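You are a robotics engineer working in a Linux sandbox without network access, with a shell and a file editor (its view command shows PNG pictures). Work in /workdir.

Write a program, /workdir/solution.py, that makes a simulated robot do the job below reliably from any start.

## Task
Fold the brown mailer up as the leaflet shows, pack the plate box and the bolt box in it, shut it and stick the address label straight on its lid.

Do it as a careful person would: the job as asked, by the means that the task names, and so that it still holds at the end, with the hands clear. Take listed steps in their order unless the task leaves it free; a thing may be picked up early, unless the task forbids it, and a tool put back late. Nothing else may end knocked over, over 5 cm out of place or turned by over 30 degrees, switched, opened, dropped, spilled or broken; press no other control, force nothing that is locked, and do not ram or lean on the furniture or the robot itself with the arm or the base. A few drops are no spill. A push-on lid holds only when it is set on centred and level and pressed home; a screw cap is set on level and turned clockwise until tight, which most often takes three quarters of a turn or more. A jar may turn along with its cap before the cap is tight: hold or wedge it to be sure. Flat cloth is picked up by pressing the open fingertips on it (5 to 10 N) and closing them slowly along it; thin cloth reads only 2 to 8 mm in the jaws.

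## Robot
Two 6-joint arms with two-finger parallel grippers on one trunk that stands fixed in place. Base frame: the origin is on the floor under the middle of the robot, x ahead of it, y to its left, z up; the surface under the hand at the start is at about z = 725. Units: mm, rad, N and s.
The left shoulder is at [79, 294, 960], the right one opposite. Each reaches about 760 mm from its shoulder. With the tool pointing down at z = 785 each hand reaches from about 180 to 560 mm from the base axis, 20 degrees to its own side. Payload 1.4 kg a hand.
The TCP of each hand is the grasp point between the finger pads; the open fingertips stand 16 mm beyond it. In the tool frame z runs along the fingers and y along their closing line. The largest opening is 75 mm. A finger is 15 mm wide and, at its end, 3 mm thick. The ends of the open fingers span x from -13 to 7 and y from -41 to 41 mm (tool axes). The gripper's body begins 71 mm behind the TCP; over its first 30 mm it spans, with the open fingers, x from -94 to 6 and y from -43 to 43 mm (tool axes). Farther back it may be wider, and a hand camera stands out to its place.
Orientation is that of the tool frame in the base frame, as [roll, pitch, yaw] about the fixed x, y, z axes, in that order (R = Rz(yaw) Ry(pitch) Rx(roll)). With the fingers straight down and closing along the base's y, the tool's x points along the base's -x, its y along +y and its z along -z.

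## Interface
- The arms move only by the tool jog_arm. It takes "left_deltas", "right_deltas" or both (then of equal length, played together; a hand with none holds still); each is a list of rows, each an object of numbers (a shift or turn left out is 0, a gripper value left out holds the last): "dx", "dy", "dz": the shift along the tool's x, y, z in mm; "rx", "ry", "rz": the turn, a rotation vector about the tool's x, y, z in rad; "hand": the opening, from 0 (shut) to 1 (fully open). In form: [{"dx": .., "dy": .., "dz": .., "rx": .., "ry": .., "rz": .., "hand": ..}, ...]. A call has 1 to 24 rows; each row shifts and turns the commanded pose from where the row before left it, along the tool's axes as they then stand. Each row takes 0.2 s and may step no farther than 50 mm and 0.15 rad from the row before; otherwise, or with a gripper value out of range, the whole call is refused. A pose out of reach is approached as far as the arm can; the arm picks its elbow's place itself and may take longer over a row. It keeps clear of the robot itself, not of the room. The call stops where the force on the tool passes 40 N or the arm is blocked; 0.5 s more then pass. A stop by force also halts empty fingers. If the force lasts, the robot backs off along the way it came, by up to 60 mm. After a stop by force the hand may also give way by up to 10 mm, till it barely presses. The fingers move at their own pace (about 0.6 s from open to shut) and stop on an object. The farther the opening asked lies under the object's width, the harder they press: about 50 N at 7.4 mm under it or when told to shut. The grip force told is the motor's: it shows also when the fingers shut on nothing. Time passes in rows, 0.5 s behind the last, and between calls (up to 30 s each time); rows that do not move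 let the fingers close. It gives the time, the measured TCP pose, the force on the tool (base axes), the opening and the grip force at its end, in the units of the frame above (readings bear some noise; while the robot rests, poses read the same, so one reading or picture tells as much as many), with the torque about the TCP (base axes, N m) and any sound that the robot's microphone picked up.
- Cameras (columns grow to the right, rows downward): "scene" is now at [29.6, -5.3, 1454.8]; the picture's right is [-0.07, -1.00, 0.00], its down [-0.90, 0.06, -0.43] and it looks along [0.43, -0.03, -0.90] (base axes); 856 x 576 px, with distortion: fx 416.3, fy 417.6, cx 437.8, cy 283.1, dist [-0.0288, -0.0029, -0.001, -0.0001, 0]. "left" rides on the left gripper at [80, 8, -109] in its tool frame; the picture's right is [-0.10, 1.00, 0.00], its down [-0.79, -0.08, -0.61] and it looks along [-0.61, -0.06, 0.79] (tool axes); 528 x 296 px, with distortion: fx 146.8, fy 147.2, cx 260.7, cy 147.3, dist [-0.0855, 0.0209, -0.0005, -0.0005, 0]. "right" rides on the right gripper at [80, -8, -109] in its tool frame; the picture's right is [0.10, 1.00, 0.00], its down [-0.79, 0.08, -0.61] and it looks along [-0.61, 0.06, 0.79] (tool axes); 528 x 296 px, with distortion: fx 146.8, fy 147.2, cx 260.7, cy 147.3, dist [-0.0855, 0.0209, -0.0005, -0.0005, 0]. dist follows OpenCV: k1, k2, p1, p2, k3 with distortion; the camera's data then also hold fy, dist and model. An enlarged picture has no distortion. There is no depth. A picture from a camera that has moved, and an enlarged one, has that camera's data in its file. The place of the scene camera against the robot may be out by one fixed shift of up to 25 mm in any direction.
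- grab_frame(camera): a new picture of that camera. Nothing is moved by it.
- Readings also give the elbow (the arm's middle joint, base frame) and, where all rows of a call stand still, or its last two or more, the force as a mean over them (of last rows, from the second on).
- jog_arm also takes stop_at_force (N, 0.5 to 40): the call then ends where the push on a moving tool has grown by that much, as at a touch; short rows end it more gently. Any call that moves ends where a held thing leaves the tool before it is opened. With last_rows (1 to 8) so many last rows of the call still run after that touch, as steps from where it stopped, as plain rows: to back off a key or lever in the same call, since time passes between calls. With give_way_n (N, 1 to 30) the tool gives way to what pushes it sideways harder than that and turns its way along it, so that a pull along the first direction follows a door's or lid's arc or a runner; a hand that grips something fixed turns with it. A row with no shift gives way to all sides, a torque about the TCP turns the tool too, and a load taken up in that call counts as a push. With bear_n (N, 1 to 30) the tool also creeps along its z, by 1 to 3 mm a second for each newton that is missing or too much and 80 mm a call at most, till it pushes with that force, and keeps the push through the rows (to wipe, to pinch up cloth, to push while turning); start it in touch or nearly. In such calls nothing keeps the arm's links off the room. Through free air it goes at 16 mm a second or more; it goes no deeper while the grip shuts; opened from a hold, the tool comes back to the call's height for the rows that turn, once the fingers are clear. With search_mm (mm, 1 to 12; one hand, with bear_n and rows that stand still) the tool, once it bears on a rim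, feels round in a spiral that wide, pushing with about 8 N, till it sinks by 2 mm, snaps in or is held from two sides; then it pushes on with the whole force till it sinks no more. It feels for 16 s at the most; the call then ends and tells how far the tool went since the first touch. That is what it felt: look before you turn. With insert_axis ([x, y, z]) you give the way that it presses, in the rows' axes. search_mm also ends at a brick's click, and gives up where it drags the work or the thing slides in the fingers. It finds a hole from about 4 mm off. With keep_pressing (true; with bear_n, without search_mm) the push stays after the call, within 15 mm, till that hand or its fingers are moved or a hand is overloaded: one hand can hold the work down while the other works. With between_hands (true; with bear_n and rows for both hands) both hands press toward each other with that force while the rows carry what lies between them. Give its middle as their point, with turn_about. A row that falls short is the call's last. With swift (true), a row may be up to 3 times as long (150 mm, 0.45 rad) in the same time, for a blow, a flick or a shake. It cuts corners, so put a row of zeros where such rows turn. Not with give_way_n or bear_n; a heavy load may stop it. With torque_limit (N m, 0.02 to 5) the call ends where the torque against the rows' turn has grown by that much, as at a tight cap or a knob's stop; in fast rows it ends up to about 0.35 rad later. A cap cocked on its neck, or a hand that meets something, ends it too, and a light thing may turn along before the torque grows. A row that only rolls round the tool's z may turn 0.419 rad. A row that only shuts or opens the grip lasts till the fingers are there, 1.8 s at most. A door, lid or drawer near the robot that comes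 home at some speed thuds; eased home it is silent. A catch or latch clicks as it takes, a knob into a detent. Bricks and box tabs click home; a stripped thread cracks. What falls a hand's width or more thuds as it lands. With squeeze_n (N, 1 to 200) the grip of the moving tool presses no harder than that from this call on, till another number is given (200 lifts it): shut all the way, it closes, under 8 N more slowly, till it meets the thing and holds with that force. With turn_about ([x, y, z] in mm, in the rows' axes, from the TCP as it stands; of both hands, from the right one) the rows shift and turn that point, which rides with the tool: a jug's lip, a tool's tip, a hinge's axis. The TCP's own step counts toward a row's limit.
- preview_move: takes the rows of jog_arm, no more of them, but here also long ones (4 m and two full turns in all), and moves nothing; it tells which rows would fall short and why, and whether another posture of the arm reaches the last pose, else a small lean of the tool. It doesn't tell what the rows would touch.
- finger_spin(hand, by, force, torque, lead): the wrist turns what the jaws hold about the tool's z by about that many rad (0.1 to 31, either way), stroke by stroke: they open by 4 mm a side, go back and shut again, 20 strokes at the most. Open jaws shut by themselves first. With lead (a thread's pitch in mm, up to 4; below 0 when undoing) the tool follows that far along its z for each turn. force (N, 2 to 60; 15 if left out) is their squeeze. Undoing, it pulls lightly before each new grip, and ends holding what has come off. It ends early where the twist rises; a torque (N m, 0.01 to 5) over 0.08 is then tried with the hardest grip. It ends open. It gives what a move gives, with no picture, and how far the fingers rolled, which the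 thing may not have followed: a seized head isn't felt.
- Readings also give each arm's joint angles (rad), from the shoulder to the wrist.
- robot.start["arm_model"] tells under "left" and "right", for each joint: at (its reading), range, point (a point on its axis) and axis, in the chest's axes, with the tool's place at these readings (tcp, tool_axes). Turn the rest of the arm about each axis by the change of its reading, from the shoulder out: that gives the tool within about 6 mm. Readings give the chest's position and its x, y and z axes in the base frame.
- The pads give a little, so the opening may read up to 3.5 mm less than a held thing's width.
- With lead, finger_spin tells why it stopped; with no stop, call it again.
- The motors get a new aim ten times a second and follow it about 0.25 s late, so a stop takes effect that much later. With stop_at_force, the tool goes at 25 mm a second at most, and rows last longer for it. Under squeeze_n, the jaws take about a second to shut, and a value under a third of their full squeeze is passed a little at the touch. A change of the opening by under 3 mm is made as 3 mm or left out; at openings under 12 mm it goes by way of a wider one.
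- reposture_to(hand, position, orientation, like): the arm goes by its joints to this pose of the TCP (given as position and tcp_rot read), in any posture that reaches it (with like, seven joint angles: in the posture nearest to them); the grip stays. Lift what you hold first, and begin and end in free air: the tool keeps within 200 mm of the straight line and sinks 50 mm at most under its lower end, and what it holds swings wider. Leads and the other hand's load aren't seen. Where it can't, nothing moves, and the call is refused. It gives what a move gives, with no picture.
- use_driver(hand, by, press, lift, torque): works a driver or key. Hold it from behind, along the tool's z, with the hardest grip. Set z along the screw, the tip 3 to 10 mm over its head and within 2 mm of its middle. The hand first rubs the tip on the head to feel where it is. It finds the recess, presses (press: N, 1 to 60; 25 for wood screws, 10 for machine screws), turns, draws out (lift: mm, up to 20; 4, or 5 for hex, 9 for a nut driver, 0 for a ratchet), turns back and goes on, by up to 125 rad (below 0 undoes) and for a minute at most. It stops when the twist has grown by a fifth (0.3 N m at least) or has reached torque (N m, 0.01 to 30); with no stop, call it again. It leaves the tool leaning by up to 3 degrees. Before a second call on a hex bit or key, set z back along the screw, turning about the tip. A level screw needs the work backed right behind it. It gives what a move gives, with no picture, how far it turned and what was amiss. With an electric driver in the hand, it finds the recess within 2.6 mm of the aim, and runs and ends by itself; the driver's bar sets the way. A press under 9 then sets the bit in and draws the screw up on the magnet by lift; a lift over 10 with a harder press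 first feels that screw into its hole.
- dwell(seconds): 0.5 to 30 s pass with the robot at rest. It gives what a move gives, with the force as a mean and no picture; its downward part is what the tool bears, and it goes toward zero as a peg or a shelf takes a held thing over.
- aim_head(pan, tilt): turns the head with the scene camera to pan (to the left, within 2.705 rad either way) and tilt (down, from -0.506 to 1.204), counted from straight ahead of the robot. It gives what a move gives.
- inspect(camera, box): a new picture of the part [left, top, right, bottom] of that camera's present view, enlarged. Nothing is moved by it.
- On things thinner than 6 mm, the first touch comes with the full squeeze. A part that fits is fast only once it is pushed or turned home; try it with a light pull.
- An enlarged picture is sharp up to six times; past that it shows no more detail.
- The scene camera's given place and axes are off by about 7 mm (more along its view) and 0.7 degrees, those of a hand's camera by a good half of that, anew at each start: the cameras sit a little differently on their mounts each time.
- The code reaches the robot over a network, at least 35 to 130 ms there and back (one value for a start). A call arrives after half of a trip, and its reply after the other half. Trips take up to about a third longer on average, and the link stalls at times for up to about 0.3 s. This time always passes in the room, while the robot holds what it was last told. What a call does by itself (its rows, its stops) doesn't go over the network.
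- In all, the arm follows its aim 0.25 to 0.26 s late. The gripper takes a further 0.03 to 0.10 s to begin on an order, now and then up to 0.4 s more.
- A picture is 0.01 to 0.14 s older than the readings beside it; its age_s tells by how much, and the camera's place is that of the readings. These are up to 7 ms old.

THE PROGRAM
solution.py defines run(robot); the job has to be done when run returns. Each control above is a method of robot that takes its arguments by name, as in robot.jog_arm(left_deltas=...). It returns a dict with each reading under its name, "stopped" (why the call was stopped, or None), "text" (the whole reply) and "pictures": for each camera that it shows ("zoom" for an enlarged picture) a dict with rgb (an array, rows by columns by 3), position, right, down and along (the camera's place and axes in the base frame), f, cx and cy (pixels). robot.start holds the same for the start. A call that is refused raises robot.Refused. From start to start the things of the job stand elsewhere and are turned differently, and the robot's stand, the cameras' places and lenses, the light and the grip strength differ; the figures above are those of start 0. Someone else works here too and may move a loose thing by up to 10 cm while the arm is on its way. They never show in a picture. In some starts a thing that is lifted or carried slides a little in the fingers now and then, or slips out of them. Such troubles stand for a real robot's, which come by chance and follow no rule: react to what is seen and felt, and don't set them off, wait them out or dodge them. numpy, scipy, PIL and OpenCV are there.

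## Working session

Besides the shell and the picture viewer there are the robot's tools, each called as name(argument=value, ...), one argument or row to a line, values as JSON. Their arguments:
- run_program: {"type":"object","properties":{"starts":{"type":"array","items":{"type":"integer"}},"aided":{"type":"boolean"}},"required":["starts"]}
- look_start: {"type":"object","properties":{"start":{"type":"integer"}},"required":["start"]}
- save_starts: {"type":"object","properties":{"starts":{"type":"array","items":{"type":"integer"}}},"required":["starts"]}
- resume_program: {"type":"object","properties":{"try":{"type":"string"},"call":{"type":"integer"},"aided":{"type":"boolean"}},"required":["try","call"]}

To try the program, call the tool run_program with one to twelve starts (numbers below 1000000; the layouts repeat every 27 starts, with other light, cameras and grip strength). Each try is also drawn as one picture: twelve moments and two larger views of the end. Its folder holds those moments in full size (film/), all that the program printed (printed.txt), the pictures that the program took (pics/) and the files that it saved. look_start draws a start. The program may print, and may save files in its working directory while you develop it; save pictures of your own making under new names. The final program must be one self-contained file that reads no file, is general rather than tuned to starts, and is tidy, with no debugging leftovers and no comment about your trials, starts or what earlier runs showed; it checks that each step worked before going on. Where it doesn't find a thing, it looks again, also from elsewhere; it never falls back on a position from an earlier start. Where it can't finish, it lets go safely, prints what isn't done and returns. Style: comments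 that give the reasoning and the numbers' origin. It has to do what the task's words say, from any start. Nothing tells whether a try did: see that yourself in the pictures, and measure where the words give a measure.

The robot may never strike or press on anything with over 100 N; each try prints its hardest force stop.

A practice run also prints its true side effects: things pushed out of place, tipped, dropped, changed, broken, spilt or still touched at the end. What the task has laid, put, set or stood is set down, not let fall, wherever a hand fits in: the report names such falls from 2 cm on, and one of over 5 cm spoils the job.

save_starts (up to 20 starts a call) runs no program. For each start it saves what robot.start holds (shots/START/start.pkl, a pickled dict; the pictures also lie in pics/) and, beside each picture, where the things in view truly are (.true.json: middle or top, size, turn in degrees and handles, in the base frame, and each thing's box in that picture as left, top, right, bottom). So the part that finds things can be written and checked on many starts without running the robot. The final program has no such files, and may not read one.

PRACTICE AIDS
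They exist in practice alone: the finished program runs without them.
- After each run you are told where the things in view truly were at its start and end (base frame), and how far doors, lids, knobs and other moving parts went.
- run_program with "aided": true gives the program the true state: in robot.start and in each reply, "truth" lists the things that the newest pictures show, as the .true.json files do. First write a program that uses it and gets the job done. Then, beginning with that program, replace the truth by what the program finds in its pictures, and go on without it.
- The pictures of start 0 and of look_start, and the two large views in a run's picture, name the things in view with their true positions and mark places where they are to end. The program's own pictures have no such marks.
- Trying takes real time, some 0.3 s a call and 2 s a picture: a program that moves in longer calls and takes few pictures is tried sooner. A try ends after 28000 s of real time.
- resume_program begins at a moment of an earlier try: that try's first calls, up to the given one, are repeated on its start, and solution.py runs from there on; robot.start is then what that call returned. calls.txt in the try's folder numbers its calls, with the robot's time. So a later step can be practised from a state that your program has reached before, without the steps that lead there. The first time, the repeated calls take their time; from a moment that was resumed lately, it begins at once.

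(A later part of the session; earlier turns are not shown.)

```bash
cd /workdir && cat src/d_see.py | sed -n 1,250p
```

```text
# ---------------------------------------------------------------- pictures

class View:
    """A picture with its camera. `balls` are the parts of the robot that may hide things in it, as may `card`."""

    def __init__(self, picture, balls, error=(np.eye(3), np.zeros(3)), card=None):
        rgb = cv2.GaussianBlur(picture["rgb"].astype(np.float32), (0, 0), 0.7)
        total = rgb.sum(-1) + 30
        # Card differs from table and robot by its warm hue, in shadows too; its faces differ by light.
        self.rgb, self.warm, self.light = rgb, (rgb[..., 0] - rgb[..., 2]) / total, np.log(total)
        self.size = vec(rgb.shape[1], rgb.shape[0])
        u, _, v = np.linalg.svd(np.column_stack([picture[k] for k in ("right", "down", "along")]))
        self.told = np.array(picture["position"], float), u @ v
        self.eye, self.R, self.balls = error[0] @ self.told[0] + error[1], error[0] @ self.told[1], balls
        self.focal, self.centre = vec(picture["f"], picture.get("fy", picture["f"])), vec(picture["cx"], picture["cy"])
        self.dist = np.array(picture.get("dist", np.zeros(5)), float)
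        self.card = card

    def project(self, points):
        p = (points - self.eye) @ self.R
        x, y = np.moveaxis(p[..., :2] / np.maximum(p[..., 2:], 1e-3), -1, 0)
        k1, k2, p1, p2, k3 = self.dist
        r2 = x * x + y * y
        g = 1 + np.minimum(r2, 6) * (k1 + np.minimum(r2, 6) * k2)
        bent = np.stack([x * g + 2 * p1 * x * y + p2 * (r2 + 2 * x * x), y * g + p1 * (r2 + 2 * y * y) + 2 * p2 * x * y], -1)
        return np.clip(self.centre + self.focal * bent, -9999, 9999)

    def rays(self, pixels):
        seen = (np.asarray(pixels, float).reshape(-1, 1, 2) - self.centre) / self.focal
        flat = cv2.undistortPointsIter(seen, np.eye(3), self.dist, None, None, (3, 30, 1e-6)).reshape(-1, 2)
        return unit(np.c_[flat, np.ones(len(flat))] @ self.R.T)

    def on_level(self, pixels, z):
        rays = self.rays(pixels)
        return self.eye + rays * ((z - self.eye[2]) / rays[:, 2:])

    def sample(self, image, pixels):
        """The image's values at pixels of shape (rows, columns, 2)."""
        return cv2.remap(image, pixels.astype(np.float32), None, cv2.INTER_LINEAR, borderMode=cv2.BORDER_REPLICATE)

    def shows(self, points, margin=4):
        """Which points lie in the picture, with no part of the robot before them."""
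        if len(points) > 8000:
            return np.concatenate([self.shows(part, margin) for part in np.array_split(points, len(points) // 4000)])
        pixels, sight = self.project(points), points - self.eye
        inside = ((pixels > 4) & (pixels < self.size - 5)).all(-1) & (sight @ self.R[:, 2] > 15)
        centres, radii = self.balls[0] - self.eye, self.balls[1] + margin
        far = np.linalg.norm(centres, axis=1) > radii + 12      # the camera's own housing hides nothing
        centres, radii, length = centres[far], radii[far], np.linalg.norm(sight, axis=-1)[:, None]
        along = np.clip(sight @ centres.T / length, 0, length)
        squared = (centres ** 2).sum(1) - 2 * along * (sight @ centres.T / length) + along ** 2
        if self.card is not None:
            inside &= self.card.cast(self.eye, unit(sight)).min(1) > length[:, 0] - 5
        return inside & (squared > radii ** 2).all(1)

    def move(self, shift, rotation):
        self.eye, self.R = self.eye + shift, turn(rotation) @ self.R

    def error(self):
        """The rigid motion from where the camera was said to be to where it is now taken to be."""
        Q = self.R @ self.told[1].T
        return Q, self.eye - Q @ self.told[0]

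    def gradient(self, points, normals):
        """How the points' pictures move along the picture's `normals` per mm in space."""
        steps = self.project(points[:, None] + 0.1 * np.eye(3)) - self.project(points)[:, None]
        return (steps * normals[:, None]).sum(-1) / 0.1

    def profiles(self, image, pixels, normals, reach):
        """The image's slope across edges, from `reach` pixels inside to as many outside."""
        across = np.arange(-reach - 1, reach + 2)[:, None] * normals[:, None]
        along = normals[:, None, ::-1] * (1, -1)
        values = sum(self.sample(image, pixels[:, None] + across + k * along) for k in (-1.5, 0, 1.5)) / 3
        return values[:, 2:] - values[:, :-2]


def peaks(strength, reach):
    """The place (pixels from the middle) and height of the best peak in each row, near ones preferred."""
    offsets = np.arange(-reach, reach + 1)
    top = np.zeros_like(strength)
    top[:, 1:-1] = strength[:, 1:-1] * (strength[:, 1:-1] >= np.maximum(strength[:, :-2], strength[:, 2:]))
    best = np.clip((np.minimum(top, 4) * np.exp(-0.7 * (offsets / reach) ** 2)).argmax(1), 1, 2 * reach - 1)
    a, b, c = (strength[np.arange(len(best)), best + k] for k in (-1, 0, 1))
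    return offsets[best] + np.clip(0.5 * (c - a) / np.maximum(2 * b - a - c, 1e-6), -1, 1), top[np.arange(len(best)), best]


# ---------------------------------------------------------------- seeing the mailer

NAMES = list(PANELS)
CREASES = NAMES[1:]


def _outlines(pitch=5):
    """Points along every panel's outline: panel, place, outward direction; and the panels as a map."""
    rows, chart = [], np.zeros((len(NAMES), 900, 1000), np.uint8)
    for i, name in enumerate(NAMES):
        outline = np.array(PANELS[name][3], float)
        cv2.fillPoly(chart[i], [np.round((outline + (250, 135)) * 2).astype(np.int32)], 1)
        sense = np.sign(cv2.contourArea(outline.astype(np.float32), True))
        for a, b in zip(outline, np.roll(outline, -1, 0)):
            count = int(np.linalg.norm(b - a) / pitch) + 1
            out = sense * unit(b - a)[::-1] * (1, -1)
            rows += [(i, *(a + (b - a) * (k + 0.5) / count), 0, *out, 0) for k in range(count)]
    rows = np.array(rows)
    return rows[:, 0].astype(int), rows[:, 1:4], rows[:, 4:], chart


RIM_PANEL, RIM_POINT, RIM_OUT, CHART = _outlines()
# CARRIES[i, j]: turning crease j moves panel i.
CARRIES = np.zeros((len(NAMES), len(NAMES)), bool)
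for _i, _name in enumerate(NAMES[1:], 1):
    CARRIES[_i] = CARRIES[NAMES.index(PANELS[_name][0])] | (np.arange(len(NAMES)) == _i)


class Card:
    """The mailer in a given place and shape, as a camera would see it."""

    def __init__(self, frame, angles):
        poses = panel_poses(angles)
        self.frame, self.angles = frame, angles
        self.R = np.array([frame.R @ poses[name][0] for name in NAMES])
        self.t = np.array([frame(poses[name][1]) for name in NAMES])

    def cast(self, eye, rays):
        """Distances along the rays to every panel (inf for a miss), as rays by panels."""
        origin = np.einsum("pji,pj->pi", self.R, eye - self.t)
        way = np.einsum("pji,nj->npi", self.R, rays)
        distance = -origin[:, 2] / (way[..., 2] + 1e-12)
        cell = np.clip((origin[:, :2] + way[..., :2] * distance[..., None] + (250, 135)) * 2 + 0.5, 0, (999, 899)).astype(int)
        hit = CHART[np.arange(len(NAMES)), cell[..., 1], cell[..., 0]] * (distance > 0)
        return np.where(hit, distance, np.inf)

    def rim(self, view):
        """The outline points that show as edges: their numbers, places, pixels and outward normals
        in the picture, and whether other card lies behind them."""
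        R = self.R[RIM_PANEL]
        points = np.einsum("nij,nj->ni", R, RIM_POINT) + self.t[RIM_PANEL]
        out, face = np.einsum("nij,nj->ni", R, RIM_OUT), R[..., 2]
        rays = unit(points - view.eye)
        aside = unit(np.cross(rays, np.cross(face, out)) + 1e-9)
        aside *= np.sign((aside * out).sum(1, keepdims=True))
        # Of the card's two faces, the one that reaches farther out makes the outline.
        points = points + CARD / 2 * np.sign((aside * face).sum(1, keepdims=True)) * face
        length = np.linalg.norm(points - view.eye, axis=1)
        keep = np.flatnonzero(view.shows(points) & (np.abs((rays * face).sum(1)) > 0.08))
        points, aside, length, panel = points[keep], aside[keep], length[keep], RIM_PANEL[keep]
        inside = self.cast(view.eye, unit(points - 2.5 * aside - view.eye))
        inside[np.arange(len(keep)), panel] = np.inf
        outside = self.cast(view.eye, unit(points + 3 * aside - view.eye))
        behind, depth = outside.argmin(1), outside.min(1)
        flush = (np.abs(depth - length) < 12) & (np.abs((self.R[behind, :, 2] * face[keep]).sum(1)) > 0.9)
        good = (inside.min(1) > length - 5) & (depth > length - 8) & ~flush & ((behind != panel) | np.isinf(depth))
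        keep, points, aside = keep[good], points[good], aside[good]
        pixels = view.project(points)
        along = unit(view.project(points + np.cross(face, out)[keep]) - pixels + 1e-9)
        normals = along[:, ::-1] * (1, -1)
        normals *= np.sign(((view.project(points + aside) - pixels) * normals).sum(1, keepdims=True))
        return keep, points, pixels, normals, np.isfinite(depth[good])

    def edges(self, view, reach):
        """The rim, and for each of its points how edge-like the picture is along its normal (1: just so)."""
        keep, points, pixels, normals, on_card = self.rim(view)
        if not len(keep):
            return keep, points, normals, np.zeros((0, 2 * reach + 1))
        # Across a card's edge the hue falls by about 0.08 within two pixels, the light changes by 10 % or more.
        hue = -view.profiles(view.warm, pixels, normals, reach) / 0.025
        light = np.abs(view.profiles(view.light, pixels, normals, reach)) / 0.05
        return keep, points, normals, np.where(on_card[:, None], np.minimum(light, 2 + 0.1 * light), hue)

    def motion(self, keep, points):
        """How the points move with x, y, yaw and each crease angle (mm per mm or degree)."""
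        axis = np.array([self.R[i] @ vec(PANELS[n][2][1], -PANELS[n][2][0], 0) for i, n in enumerate(CREASES, 1)])
        pivot = np.array([self.R[i] @ vec(*PANELS[n][1], 0) + self.t[i] for i, n in enumerate(CREASES, 1)])
        folds = np.cross(axis, points[:, None] - pivot) * CARRIES[RIM_PANEL[keep], 1:, None]
        spin = np.cross(UP, points - self.frame.origin)[:, None]
        return np.concatenate([np.tile(np.eye(3)[:2], (len(keep), 1, 1)), np.radians(spin), np.radians(folds)], 1)


def fit_card(views, card, slack, reaches=(16, 12, 8, 5, 4, 3, 3)):
    """Fits place and shape of the card, and the cameras' poses, to the edges in the views.
    `slack` gives how uncertain each is: "place" and "camera" as (mm, degrees), creases in degrees.
    Returns the card, for each point of its outline whether it was found, and the remaining covariance."""
    mm, deg = slack.get("place", (0, 0))
    prior = [mm, mm, deg] + [slack.get(name, 0) for name in CREASES]
    own = len(prior)
    prior = np.array(prior + list(np.repeat(slack.get("camera", (0, 0)), 3)) * len(views), float) + 1e-4
    moved = np.zeros(len(prior))
    for reach in reaches:
        rows, errors, found = [], [], []
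        for i, view in enumerate(views):
            keep, points, normals, strength = card.edges(view, reach)
            offset, height = peaks(strength, reach)
            slope = view.gradient(points, normals)
            row = np.zeros((len(keep), len(prior)))
            row[:, :own] = (card.motion(keep, points) * slope[:, None]).sum(-1)
            row[:, own + 6 * i:own + 6 * i + 6] = np.c_[-slope, np.radians(np.cross(slope, points - view.eye))]
            # The outline is known to about 1 mm, and its picture to half a pixel.
            noise = np.hypot(0.5, np.linalg.norm(slope, axis=1))
            rows.append((row / noise[:, None])[height > 1])
            errors.append((offset / noise)[height > 1])
            found.append((height > 1) & (np.abs(offset) < 1.5 * noise))
        rows, errors, step = np.vstack(rows), np.concatenate(errors), np.zeros(len(prior))
        for scale in np.linspace(max(reach / 2, 1), max(reach / 6, 0.8), 4):
            # Neighbouring points err together, so four of them count as one.
            weight = 0.25 / (1 + ((errors - rows @ step) / scale) ** 2) ** 2
            normal = (rows.T * weight) @ rows + np.diag(prior ** -2.0)
            step = np.linalg.solve(normal, (rows.T * weight) @ errors - moved / prior ** 2)
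        moved += step
        frame = Frame(card.frame.origin + vec(*step[:2], 0), card.frame.yaw + step[2])
        card = Card(frame, {n: card.angles.get(n, 0.0) + d for n, d in zip(CREASES, step[3:])})
        for view, part in zip(views, step[own:].reshape(-1, 6)):
            view.move(part[:3], np.radians(part[3:]))
    return card, np.concatenate(found), np.linalg.inv(normal)


def share(found):
    """The share of an outline that was found; a short one counts for less."""
    return found.sum() / (len(found) + 10)


def likeliest(view, card, shapes):
    """The card in that of the `shapes` (angles of the same creases) which explains the view best."""
    best, carried = (-np.inf,), CARRIES[:, [NAMES.index(name) for name in shapes[0]]].any(1)
    slack = {name: 8 if name in shapes[0] else 4 for name in np.array(NAMES)[carried]}
    for shape in [{}] + shapes:
        fitted, found, _ = fit_card([view], Card(card.frame, {**card.angles, **shape}), slack, (24, 14, 8, 4, 4))
        # A chance edge lies at about 0.4 of all places; the shape that was expected wins a draw.
        best = max(best, ((found - 0.5).sum() + 2 * (not shape), fitted), key=lambda b: b[0])
    return best[1]


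class Map:
    """A view redrawn as if from straight above, for things at height z; rows run along x, columns along y."""

    LOW, HIGH = vec(140, -700), vec(900, 800)

    def __init__(self, view, z, cell):
        self.cell, self.z = cell, z
        x, y = np.meshgrid(*[np.arange(a, b, cell) for a, b in zip(self.LOW, self.HIGH)], indexing="ij")
        self.points = np.stack([x, y, 0 * x + z], -1)
        pixels = view.project(self.points)
        self.rgb, self.warm = view.sample(view.rgb, pixels), view.sample(view.warm, pixels)
        self.seen = view.shows(self.points.reshape(-1, 3)).reshape(x.shape)
        # Most of this part before the robot is bare table, which gives the camera's colour cast.
        self.middle = self.seen & (x > 320) & (x < 680) & (np.abs(y) < 550)


def locate_card(view, angles, z, yaws):
```

```bash
cd /workdir && grep -v travel runs/128_start41/log.txt | awk '/tuck folded/{f=1} f' | cut -c1-200 | grep -vE "route cost|slid miss|slide " | head -80
```

```text
== 2398s tuck folded
   look share 0.82 moved [0. 0.] 0.1
      true/seen lid=-6/-3 Rinner=104/92! Rtop=75/88! | err [0. 2.] 0.1
== 2434s lid shut
   look share 0.75 moved [-2. -7.] -0.1
      true/seen Lwing=89/85 lid=91/96 | err [-4.  0.] -0.0
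== 2479s label on the lid
   label grips 14:1/15/180 14:1/15/0 14:-1/-15/180 14:-1/-15/0 14:1/0/180 14:1/0/0
   arranged [486.  45.] -60 worth [-40.  23.  22.  24.  13.  26.  26.  26.   4.  26.  26.  26.  26.  23.  24.  11.  -8.  19.]
   grip 1 0 0
   hover [-37. -35.  -1.] 0.3 share 1.00 0.96
   peel lag [-1. -3. -7.]
   peel lag [-2. -7. -6.]
   peel lag [-1. -1. -2.]
   peel lag [ 0. -1. -4.]
   approach 0.72
   overlook 52 room -4
2514s left hand out of reach, approached as far as the arm can: row 23 (row 23: joint 4 at its end (1 is at the shoulder); short by 15.0 mm and 0.087 rad)
   BLOCKED the label is not on the lid: left hand out of reach, approached as far as the arm can: row 23
   reset left
   reset right
   look share 0.75 moved [0. 1.] -0.0
      true/seen | err [-4.  0.] -0.0
   sight label right [ 421. -188.  800.] 108.6 local [ 170. -173.   75.] -11.4
== 2558s label on the lid RETRY
   sight label scene [ 428. -186.  800.] 108.1 local [ 171. -166.   75.] -11.9
   label grips -12:-1/15/180 -16:-1/0/180 -17:-1/15/0 -17:-1/30/0 -19:-1/0/0 -19:1/-15/0
   arranged [486.  45.] -60 worth [26. 26.]
   grip -1 15 180
   hover [-42. -31.   3.] 0.4 share 1.00 0.93
   peel lag [ 1. -2. -4.]
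   peel lag [ 1. -3. -4.]
   peel lag [-1. -3. -4.]
2584s right hand out of reach, approached as far as the arm can: row 4 (row 4: joint 4 at its end (1 is at the shoulder); short by 5.0 mm and 0.0 rad)
   BLOCKED the label is not on the lid: right hand out of reach, approached as far as the arm can: row 4
   reset left
   reset right
   look share 0.75 moved [0. 0.] -0.0
      true/seen | err [-4.  0.] -0.1
== 2606s label on the lid RETRY
   label grips -18:-1/15/180 -19:1/-15/0 -22:-1/0/180 -22:1/0/0 -23:-1/15/0 -23:-1/30/0
   arranged [486.  45.] -60 worth [26. 26. 26. 26.]
   grip -1 15 180
   hover [-39. -36.   3.] 0.7 share 1.00 0.93
   peel lag [ 2.  0. -5.]
   peel lag [ 1.  1. -5.]
   peel lag [ 1. -1. -4.]
2630s right hand out of reach, approached as far as the arm can: row 4 (row 4: joint 4 at its end (1 is at the shoulder); short by 5.0 mm and 0.0 rad)
   BLOCKED the label is not on the lid: right hand out of reach, approached as far as the arm can: row 4
   reset left
   reset right
   look share 0.75 moved [-0. -0.] -0.0
      true/seen | err [-4.  0.] -0.1
== 2653s label on the lid RETRY
   label grips -19:1/-15/0 -22:1/0/0 -24:1/-15/180 -24:-1/15/180 -24:1/0/180 -25:1/-30/180
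   arranged [486.  45.] -60 worth [26. 26. 16. 26.]
   grip 1 -15 0
   hover [-51.  11.   1.] 0.8 share 1.00 0.85
   peel lag [ 1.  1. -6.]
   peel lag [ 2. -0. -5.]
   peel lag [ 3.  0. -5.]
2676s right hand out of reach, approached as far as the arm can: row 3 (row 3: joint 4 at its end (1 is at the shoulder); short by 5.0 mm and 0.0 rad)
   BLOCKED the label is not on the lid: right hand out of reach, approached as far as the arm can: row 3
   reset left
   reset right
   look share 0.75 moved [-0. -0.] 0.0
      true/seen | err [-4.  0.] -0.1
== 2698s label on the lid RETRY
   label grips -24:-1/15/180 -25:1/-15/0 -28:-1/0/180 -28:1/0/0 -29:-1/15/0 -29:-1/30/0
   arranged [486.  45.] -60 worth [26. 26. 26. 26.]
   grip -1 15 180
   hover [-41. -31.   4.] 0.7 share 1.00 0.93
   peel lag [ 2.  1. -4.]
   peel lag [ 1. -0. -2.]
   peel lag [ 1. -0. -3.]
2721s right hand out of reach, approached as far as the arm can: row 4 (row 4: joint 4 at its end (1 is at the shoulder); short by 5.0 mm and 0.0 rad)
   BLOCKED the label is not on the lid: right hand out of reach, approached as far as the arm can: row 4
   reset left
   reset right
   look share 0.75 moved [0. 0.] 0.0
```

```bash
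cd /workdir && cat src/r_label.py src/f_label.py src/q_shut.py
```

```text
    # ------------------------------------------------------------ labelling

    def label_grips(self):
        """The right hand's best grips on the label where it lies."""
        feeder, options = Frame(self.blocks["label"].centre, self.blocks["label"].yaw), []
        tree = cKDTree(np.vstack([cloud for name, cloud in self.things.items() if name != "label"]))
        # Leaning farther towards their slanted edge, the fingers would stand on the lid before the label lies.
        for corner, lean, flip in itertools.product((1, -1), range(-15, 46, 15), (0, 180)):
            lean = -lean if flip else lean
            grip = LabelGrip(corner, lean, flip)
            aims = [a.placed(feeder) for a in (*grip.hooking(), *grip.peeling())]
            room = min(100 * self.reach("right", aims), self.clearance("right", aims, tree).min() + 16)
            # A corner from which the label would not peel comes last.
            options.append((min(room, 15) - 0.05 * abs(lean - 20 * corner) - 6 * self.tried.count(corner), grip))
        options.sort(key=lambda option: -option[0])
        self.note("label grips", *[f"{s:.0f}:{g.corner}/{g.lean}/{g.flip}" for s, g in options[:6]])
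        return [grip for score, grip in options if score > options[0][0] - 5]

    def take_label(self, grip):
        rig, hand, block = self.rig, "right", self.blocks["label"]
        feeder = Frame(block.centre, block.yaw)
        hover, *hook = grip.hooking()
        self.travel(hand, hover.placed(feeder))
        mend = rig.settle(hand, hover.placed(feeder))
        view = self.view(hand)
        seen, matched, whole = fit_block(view, "label", block, (8, 8, 2, 0, 0, 4))
        self.note(f"hover {(seen.centre - block.centre) * 10} {seen.yaw - block.yaw:.1f} share {matched:.2f} {whole:.2f}")
        self.seen_block(view, seen)
        if matched < 0.7:
            raise Blocked("the label has been moved")
        feeder = Frame(seen.centre, seen.yaw)
        self.tried.append(grip.corner)
        rig.go({hand: [mend(a.placed(feeder)) for a in hook]}, step=5)
        self.trace("hooked", hand)
        rig.go({hand: [mend(grip.pinching(PEEL, w).placed(feeder)) for w in np.r_[np.linspace(hover.opening, 0, 8), 0, 0]]}, squeeze_n=200)
        self.trace("pinched", hand)
        for aim in grip.peeling():
            rig.go({hand: mend(aim.placed(feeder))}, step=4)
            # A label that holds on keeps the soft arm back.
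            self.note(f"peel lag {feeder.local(rig.tip(hand, aim.at)) - aim.point}")
            if np.linalg.norm(rig.tip(hand, aim.at) - feeder(aim.point)) > 22:
                rig.go({hand: [mend(grip.pinching(PEEL, w).placed(feeder)) for w in (0, 20, 20)]}, step=6)
                raise Blocked("the label does not peel")
        self.trace("peeled", hand)
        del self.things["label"]

    def dab(self, points, force, meanwhile=lambda: None):
        """Presses on each of the points (mailer frame) with a shut fingertip of the left hand. It draws
        towards the front as it does so: a push the other way lets the tuck jump out."""
        rig, tree, push = self.rig, self.obstacles(card=False), self.mailer.R @ vec(0, -2.5, -force)

        def room(aims):
            # The robot keeps the commanded poses apart, too.
            pressed = Aim(*rig.arms["left"].command(aims[0].moved(0, force=push)), 0, at=np.zeros(3))
            aims = [aim.moved(up * UP) for aim in aims for up in (0, 50)] + [pressed]
            return min(100 * self.reach("left", aims), 30, self.clearance("left", aims, tree).min() + 10) - 30 * aims[0].R[2, 2]
        aims = max(([Aim(p, R, 0, at=fingertip(R, UP, -2)).placed(self.mailer) for p in points] for R in ATTITUDES if R[2, 2] < -0.85), key=room)
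        self.note(f"dab room {room(aims):.0f} {aims[0].R[:, 2] * 10}")
        self.approach("left", aims[0].moved(35 * UP).placed(self.mailer.inverse()))
        mend = rig.settle("left", aims[0].moved(15 * UP))
        for aim in map(mend, aims):
            rig.go({"left": [aim.moved(12 * UP), aim, aim.moved(0, force=-6 * UP)] + [aim.moved(0, force=push)] * 3}, step=10)
            meanwhile()
            self.let_go("left", 12)
        self.let_go("left", 25)

    def overlook(self, block):
        """Puts the left hand's camera over the block's face, so tilted that it sees that just past the fingers."""
        rig, slants = self.rig, block.R[:, 2] @ ATTITUDES
        aims = [Aim(block(x, 15, 190), R, 0, at=rig.mounts["left"]) for x in (0, -25)
                for R in ATTITUDES[(np.abs(slants[:, :2] - (0.2, 0)) < (0.06, 0.2)).all(1) & (slants[:, 2] < 0)]]
        room = np.minimum(self.clearance("left", aims, self.obstacles()), 100 * rig.margin("left", *stack(aims)))
        self.note(f"overlook {len(aims)} room {room.max():.0f}")
        self.travel("left", aims[room.argmax()])

    def lay_label(self, grip):
        rig, hand, held, hover = self.rig, "right", grip.held(), grip.laying()[0]
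        # A label cannot be put back, so the hand follows a box that is moved meanwhile.
        for _ in range(3):
            with contextlib.suppress(Blocked):
                self.carry(hand, held, hover.moved(LABEL_SPOT + 15 * UP))
                break
            self.review(place=(10, 4))
        spot = Frame(self.mailer(LABEL_SPOT), self.mailer.yaw)
        mend = rig.settle(hand, hover.placed(spot))
        # The label sticks at the first touch, so it is set straight in the air, by its far part. It sags
        # there, which looks like a turn unless it is seen along the way that it will unbend.
        strip = Block(spot(0, 22, 30), spot.R @ turn(vec(-np.radians(SLOPE) / 2, 0, 0)), SIZES["label"] - vec(0, 44, 0))
        self.overlook(strip)
        for _ in range(4):
            rig.wait(0.5)
            view = self.view("left")
            found = fit_card([view], Card(self.mailer, self.angles), {"camera": (4, 1)}, (10, 8, 5, 4, 3))[1]
            seen, _, whole = fit_block(view, "label on card", strip, (15, 15, 12, 15, 5, 8), (24, 20, 12, 8, 5, 3, 2, 2))
            shift, spin = (seen(0, -22, 0) - strip(0, -22, 0)) * (1 - UP), np.degrees(seen.R[:, 0] @ strip.R[:, 1])
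            self.note(f"rests {shift @ spot.R * 10} {spin:.1f} z {seen.centre[2] - spot.origin[2]:.0f} share {whole:.2f} card {share(found):.2f}")
            self.seen_block(view, seen)
            self.trace("rests", hand)
            if whole < 0.25 and not self.sight(["label"]) and not self.contains(self.blocks["label"]):
                raise Blocked("the label is not in the hand")
            if whole < 0.25 or abs(spin) < 1.2 and np.linalg.norm(shift) < 8:
                break
            spot = Frame(spot.origin - shift, spot.yaw - spin)
            mend = rig.settle(hand, hover.placed(spot))
        aims = [mend(aim.placed(spot)) for aim in grip.laying() + [grip.pinching(SLOPE, 20)]]
        rig.go({hand: aims[1:5]}, step=4)
        self.trace("laid", hand)

        def withdraw():
            self.trace("pinned", hand)
            rig.go({hand: [aims[-1]] * 3})
            self.trace("open", hand)
            rig.go({hand: [aims[-1].moved(a.point - aims[4].point) for a in aims[5:-1]]}, step=5)
            self.trace("away", hand)
        # The glue holds on to the finger too, so the other hand pins the label to the lid meanwhile.
        self.dab([LABEL_SPOT + vec(10 * grip.corner, 18, 0)], 11, withdraw)

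    def stick_label(self):
        self.survey(["label"])
        grips = self.label_grips()
        grip = grips[self.arrange(*[grip.work for grip in grips])]
        self.note("grip", grip.corner, grip.lean, grip.flip)
        self.take_label(grip)
        self.lay_label(grip)

    def labelled(self):
        self.survey(["label"])
        return self.contains(self.blocks["label"])


# ---------------------------------------------------------------- holding the label

# Where the leaflet shows the label's middle: on the shut lid, clear of the print by its hinge (mailer frame).
LABEL_SPOT = vec(4, -9, 64)
# The label stands 25 mm over its feeder's edge, and the fingers take about half of that.
OVERHANG, BITE = 25, 13
# The fingers' slope as they lay the label down; at this the scene camera still sees its face.
SLOPE = 28
# The label lets go of its feeder once it is bent back by this much; at half of it the feeder is dragged along.
PEEL = 69


class LabelGrip:
    """A pinch on a corner of the label's overhang; from a corner it peels easily, from the middle it lifts
    the feeder. All aims are in the frame of the label lying flat."""

    def __init__(self, corner, lean, flip):
        self.corner, self.lean, self.flip = corner, lean, flip
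        self.hinge = Hinge(vec(37 * corner, OVERHANG - SIZES["label"][1] / 2, 0), vec(0, -1, 0))
        self.work = {"right": [aim.moved(LABEL_SPOT) for aim in self.laying()[::2]]}

    def finger(self, point, angle, opening):
        """The tip of the finger on the glued side at `point`."""
        R = self.hinge.astride(angle, vec(-1, 0, 0), self.lean) @ yawed(self.flip)
        return Aim(point, R, opening, at=TIP - vec(0, np.sign(R[:, 1] @ self.hinge.normal(angle)) * opening / 2, 0))

    def pinching(self, angle, opening=0):
        return self.finger(self.hinge.at(angle, OVERHANG - BITE), angle, opening)

    def hooking(self, angle=PEEL):
        """The lower finger meets the label's edge and carries it up round the feeder's edge, with the
        upper one opened just enough to pass over the feeder."""
        hinge, opening = self.hinge, min((BITE * sin(angle) + 18) / cos(angle), OPEN)
        arc = [hinge.at(a, OVERHANG - 1) - BITE * hinge.along(angle) for a in np.linspace(0, angle, 5)]
        before = arc[0] - 8 * hinge.normal(angle)
        return [self.finger(point, angle, opening) for point in (before + 25 * hinge.along(angle), before, *arc)]

    def peeling(self, angle=PEEL):
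        return [self.pinching(angle).moved(vec(0, back, up)) for back, up in ((3, 8), (15, 26), (28, 45), (28, 75))]

    def held(self):
        """The label in the tool's frame: it stands out flat between the fingers."""
        aim = self.pinching(0)
        return Block(-aim.tcp @ aim.R, aim.R.T, SIZES["label"])

    def laying(self):
        """The far edge comes down first, then the label is rolled down towards the fingers."""
        span = SIZES["label"][1] - OVERHANG
        arc = [self.pinching(SLOPE).moved(span * vec(0, 1 - cos(a), sin(a))) for a in np.linspace(SLOPE, 0, 4)]
        return [arc[0].moved(25 * UP), *arc, arc[-1].moved(vec(0, -28, 0)), arc[-1].moved(vec(0, -48, 30))]

    # ------------------------------------------------------------ shutting

    def fold_wing(self, hand):
        rig = self.rig
        self.arrange(WingFold(hand, self.angles).work)
        self.release()
        self.look()
        move = WingFold(hand, self.angles)
        grip = lambda *a: move.grip(*a).placed(self.mailer)
        self.stand(OTHER[hand], move.rest, 9)
        self.approach(hand, move.grip(move.first, 40, 55))
        mend = rig.settle(hand, grip(move.first, 40))
        rig.go({hand: [mend(grip(move.first))] * 3}, squeeze_n=200)
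        self.trace("pinched", hand)
        rig.go({hand: [mend(grip(a)) for a in np.linspace(move.first, move.over, 20)]}, swing=0.14)
        rig.wait(5)
        self.trace("over", hand)
        rig.go({hand: [grip(a) for a in np.linspace(move.over, 88, 8)] + [grip(88, 36)] * 2 + [grip(88, 36, 55)]}, swing=0.14)
        self.angles[f"{hand} wing"] = 86
        self.release()

    def fold_tuck(self):
        self.hold_wall("right")
        move = TuckFold(self.angles)
        self.travel("left", move.entry[0].placed(self.mailer))
        self.play("left", move.entry[1:], step=15)
        self.play("left", move.arc[:1] * 3, squeeze_n=200)
        self.trace("pinched", "left")
        self.play("left", move.arc, step=30, swing=0.09)
        self.rig.wait(7)
        self.trace("over", "left")
        self.play("left", move.forward, step=20)
        self.rig.wait(3)
        self.play("left", move.out, step=15)
        self.angles = {**self.angles, "lid": -2, "tuck": 68}

    def fold_lid(self):
        self.hold_wall("right")
        move = LidFold(dict(self.angles))
        self.travel("left", move.entry.placed(self.mailer))
        self.play("left", move.bend, step=10)
        self.angles.update({"lid": 10, "tuck": move.BENT})
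        self.trace("bent", "left")
        self.release()
        self.track("left", move.carry, 3, step=12)
        self.trace("carried", "left")
        self.play("left", move.roll, swing=0.08)
        self.trace("rolled", "left")
        self.track("left", move.press, step=8)
        self.play("left", [move.pressing(90, 90, 62, force) for force in (8, 8, 14, 14)])
        self.rig.wait(5)
        self.trace(f"pressed {self.mailer.local(self.rig.tip('left', self.rig.aims['left'].at))}", "left")
        self.angles.update({"lid": 90, "tuck": 90})
        self.let_go("left", 110)

    def trace(self, tag, hand):
        pass
```

```bash
cd /workdir && grep -E "SNAP|sight label" runs/128_start41/log.txt | cut -c1-330; tail -25 runs/128_start41/printed.txt | cut -c1-200; cat src/p_pack.py
```

```text
   sight label scene [ 408. -232.  800.] -75.7 local [377.  95.  75.] 23.0
   sight label scene [ 399. -222.  800.] -75.2 local [375.  80.  75.] 23.0
   sight label right [ 421. -188.  800.] 108.6 local [ 170. -173.   75.] -11.4
   sight label scene [ 428. -186.  800.] 108.1 local [ 171. -166.   75.] -11.9
SNAP 32 2744s crash: Lfe=90 Linner=91 Louter=90 Ltop=88 Lwing=89 Rfe=90 lid=91 | [490.0, 45.0, 726.0] yaw -60 tilt 0 | plate [-13.  35.  12.] 1.0 t0 | bolt  [ 16. -18.  11.] 0.0 t0 | addre [ 169. -170.   74.] -12.0 t0

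    # ------------------------------------------------------------ packing

    def remember(self, name, block):
        """Notes where a thing is. What lies in or on the mailer is in nothing's way."""
        self.blocks[name] = block
        self.things.pop(name, None)
        if not self.contains(block):
            self.things[name] = block.points()
            if name == "label":
                self.things["feeder"] = Block(block(0, FEEDER_BEHIND, -FEEDER[2] / 2), block.R, FEEDER).points()

    def contains(self, block):
        return (np.abs(self.mailer.local(block.centre)[:2]) < (100, 60)).all()

    def sight(self, names, camera="scene"):
        """Looks for the named things. Gives those that the camera does not show."""
        missing, card = [], Card(self.mailer, self.angles)
        view = self.view(camera, hidden_by=card) if names else None
        for name in names:
            block = locate_thing(view, name, self.table + FEEDER[2] * (name == "label"))
            if block is None:
                missing.append(name)
                continue
            if self.contains(block):
                # There it lies on the mailer's floor or lid, and so elsewhere on the same line of sight.
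                z = self.table + (LABEL_SPOT[2] if name == "label" else CARD + block.size[2] / 2)
                block = Block(view.on_level(view.project(block.centre), z)[0], block.R, block.size)
            if camera == "scene":
                block = fit_block(self.view(camera, block.points(), card), name, block, (5, 5, 0, 0, 0, 3), (6, 4, 3, 2, 2))[0]
            if name not in self.blocks or np.linalg.norm(block.centre - self.blocks[name].centre) > 4:
                self.note(f"sight {name} {camera} {block.centre} {block.yaw:.1f} local {self.mailer.local(block.centre)} {wrap(2 * (block.yaw - self.mailer.yaw)) / 2:.1f}")
            self.remember(name, block)
        return missing

    def survey(self, names):
        """Finds the named things, moving the arms out of the camera's way as need be."""
        for aside in (400, 120, 560):
            for hand in {"right" if name == "label" else "left" for name in names} - {self.holding}:
                self.travel(hand, self.home(hand, aside))
            names = self.sight(names)
            if not names:
                return
        for name in names:
            if name not in self.blocks or not self.peep(name):
                raise GiveUp(f"the {name} is not to be seen")

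    def peep(self, name):
        """Looks with a hand's camera round where a thing was last seen; the standing lid may hide it."""
        hand = "right" if name == "label" else "left"
        if hand == self.holding:
            self.release()
        tree, upright = self.obstacles(), ATTITUDES[ATTITUDES[:, 2, 2] < -0.85]
        for shift in ((0, 0), (60, 0), (-60, 0), (0, 80), (0, -80)):
            aims = [Aim(self.blocks[name].centre + vec(*shift, height), R, OPEN) for R in upright for height in (90, 140)]
            room = np.minimum(self.clearance(hand, aims, tree), 200 * self.rig.margin(hand, *stack(aims)))
            if room.max() > 15:
                self.travel(hand, aims[np.argmax(np.minimum(room, 30) - [30 * aim.R[2, 2] for aim in aims])])
                self.rig.wait(0.5)
                if not self.sight([name], hand):
                    return True
        return False

    def shove(self, name, shift):
        """Draws a box along by a fingertip on its top."""
        block = self.blocks[name]
        cloud, top = self.things.pop(name, None), block(0, 0, block.size[2] / 2)
        tree, parts = self.obstacles(), np.linspace(0, 1, int(np.linalg.norm(shift) / 25) + 2)
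        way = lambda R, parts: [Aim(top + part * shift, R, 0, at=fingertip(R, UP, -2)) for part in parts]

        def room(R):
            aims = way(R, (0, 1))
            aims += [aims[0].moved(45 * UP), aims[1].moved(30 * UP)]
            return min(100 * self.reach("left", aims), self.clearance("left", aims, tree).min() + 8, 20) - 15 * R[2, 2]
        aims = way(max(ATTITUDES[ATTITUDES[:, 2, 2] < -0.6], key=room), parts)
        self.note(f"shove {name} {shift} room {room(aims[0].R):.0f}")
        if cloud is not None:
            self.things[name] = cloud
        self.travel("left", aims[0].moved(45 * UP))
        self.draw({"left": aims})
        self.remember(name, Block(block.centre + shift, block.R, block.size))

    def fetch(self, name):
        """Draws a box that cannot be gripped where it lies to a free place, about 400 mm from the arm's foot."""
        cloud, centre = self.things.pop(name), self.blocks[name].centre
        tree, self.things[name] = self.obstacles(), cloud

        def worth(shift):
            free = [min(tree.query(cloud[::3] + part * shift)[0].min(), 60) for part in (0.1, 0.3, 0.5, 0.7, 1)]
            off = abs(np.linalg.norm((centre + shift - self.rig.arms["left"].foot)[:2]) - 400)
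            return 10 * min(*free, 15) + 2 * free[-1] - off - 5 * max(self.edge + 15 - cloud[:, 0].min() - shift[0], 0)
        self.shove(name, max((length * vec(cos(a), sin(a), 0) for length in (50, 90, 130) for a in range(0, 360, 20)), key=worth))

    def choose_grip(self, name):
        """The left hand's grip (an aim in the box's own axes) and the box's turn in the mailer that leave
        most room, and the room that the grip has on the table."""
        block, best, cloud = self.blocks[name], (-np.inf,), self.things.pop(name)
        tree, way = self.obstacles(), lowering(name)
        for lean, end, along in itertools.product(range(-40, 41, 10), (0, 180), (-20, -10, 0, 10, 20)):
            grip = box_grip(name, lean, end, along)
            picks = [grip.placed(block).moved(up * UP) for up in (0, 60)]
            room = min(self.clearance("left", picks, tree, table=False).min(), 100 * self.reach("left", picks))
            for flip in (0, 180):
                puts = [grip.placed(Block(place.centre, place.R @ yawed(flip), place.size)).moved(0, block.size[1] + 4) for place in way]
                rooms = room, self.room("left", puts, LID), 4 * self.room("left", puts, PANELS) + 20
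                score = sum(min(r, 25) + 4 * min(r - 10, 0) for r in rooms) - 0.2 * abs(along) - 0.15 * abs(lean)
                if score > best[0]:
                    best = score, grip, yawed(flip), room, rooms, (lean, end, along, flip)
        self.note("grip", name, best[5], np.array(best[4]))
        self.things[name] = cloud
        return best[1:4]

    def pick(self, name):
        """Grips the box where it lies. Gives it as a block in the tool's frame, and its turn in the mailer."""
        rig, fetched = self.rig, 0
        for _ in range(6):
            self.survey([name])
            if self.contains(self.blocks[name]):
                raise Blocked(f"the {name} is in the mailer")
            block, (grip, flip, room) = self.blocks[name], self.choose_grip(name)
            if room < 8 - 4 * fetched:
                self.fetch(name)
                fetched += 1
                continue
            self.travel("left", grip.placed(block).moved(50 * UP))
            mend = rig.settle("left", grip.placed(block).moved(50 * UP))
            view = self.view("left")
            seen, matched, _ = fit_block(view, name, block, (8, 8, 0, 0, 0, 4))
            self.note(f"hover {(seen.centre - block.centre) * 10} {seen.yaw - block.yaw:.1f} share {matched:.2f}")
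            self.seen_block(view, seen)
            # Otherwise it has been moved since the scene camera saw it.
            if matched > 0.7:
                break
        else:
            raise Blocked(f"the {name} cannot be gripped")
        rig.go({"left": [mend(grip.placed(seen).moved(up * UP)) for up in (20, 0)]}, step=10)
        rig.go({"left": [rig.aims["left"].moved(0, 0)] * 6}, squeeze_n=20)
        self.trace("gripped", "left")
        p, R = rig.pose("left")
        held = Block((seen.centre - p) @ R * (1, 0, 1), grip.R.T, seen.size)
        self.check_grip(held)
        del self.things[name]
        return held, flip

    def check_grip(self, held):
        # The pads give, so the opening reads up to 3.5 mm less than the box's width (task sheet).
        if abs(self.rig.opening("left") - held.size[1] + 1) > 5:
            raise Blocked("the box is not between the fingers")

    def put_in(self, name, held, flip):
        rig, way = self.rig, lowering(name)
        carrying = lambda place: Aim(place.centre, place.R @ flip @ held.R.T, 0, at=held.centre)
        rig.go({"left": rig.aims["left"].moved(30 * UP)}, step=10)
        self.check_grip(held)
        self.carry("left", held, carrying(way[0]).moved(15 * UP))
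        self.check_grip(held)
        # It may have slid and turned between the fingers.
        p, R = rig.pose("left")
        view = self.view("left")
        seen, matched, _ = fit_block(view, name, Block(p + R @ held.centre, R @ held.R, held.size), (12, 1, 4, 1, 6, 1), (20, 12, 8, 5, 3, 2, 2))
        self.note(f"held {held.centre * 10} {(seen.centre - p) @ R * 10} {np.degrees(rotvec(held.R.T @ R.T @ seen.R))} share {matched:.2f}")
        self.seen_block(view, seen)
        if matched > 0.7:
            held = Block((held.centre + ((seen.centre - p) @ R - held.centre) * 0.8) * (1, 0, 1), R.T @ seen.R, held.size)
        aims = [carrying(place).placed(self.mailer) for place in way]
        mend = rig.settle("left", aims[1])
        rig.go({"left": [mend(aim) for aim in aims[2:]]}, step=5)
        self.check_grip(held)
        self.trace(f"down {self.mailer.local(rig.tip('left', held.centre))}", "left")
        rig.go({"left": [rig.aims["left"].moved(0, held.size[1] + 6)] * 3}, squeeze_n=200)
        last = rig.aims["left"]
        rig.go({"left": [last.moved(25 * last.R @ held.R[:, 2]), mend(aims[0]).moved(0, last.opening)]}, step=10)
        self.packed.add(name)

    def pack(self, name):
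        rig, way = self.rig, lowering(name)
        self.arrange(*[{"left": [box_grip(name, lean, end, 0).placed(place) for place in way[::2]]} for lean in (-20, 0, 20) for end in (0, 180)])
        if self.contains(self.blocks[name]):
            self.hold_wall("right")
            self.shove(name, self.mailer(way[-1].centre * (1, 1.2, 0)) - self.blocks[name](0, 0, 0) * (1 - UP) - self.table * UP)
            self.packed.add(name)
            return
        self.release()
        self.look()
        held, flip = self.pick(name)
        origin = rig.aims["left"]
        try:
            self.put_in(name, held, flip)
        except Blocked:
            # A box that is still in the hand goes back to where it lay.
            if abs(rig.opening("left") - held.size[1] + 1) < 4:
                rig.go({"left": rig.here("left").moved(50 * UP)}, step=10)
                self.carry("left", held, origin.moved(30 * UP).placed(self.mailer.inverse()))
                rig.go({"left": origin}, step=8)
            raise

    def stowed(self, name):
        """Whether the box lies in the mailer, clear of where wings, tuck and second box have to go."""
        if self.sight([name]) or self.dry:
            # The walls may hide it; then it counts that it was let go inside.
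            return name in self.packed
        points = self.mailer.local(self.blocks[name].points())
        return np.abs(points[:, 0]).max() < 94 and points[:, 1].max() < 66 and points[:, 1].min() > (5 if name == "plate box" else -54)

    def carry(self, hand, held, goal):
        self.rig.arms[hand].load = np.array([(*p, 5) for p in held.points(20)])
        try:
            self.approach(hand, goal)
        finally:
            self.rig.arms[hand].load = np.zeros((0, 4))

    def seen_block(self, view, block):
        pass
```

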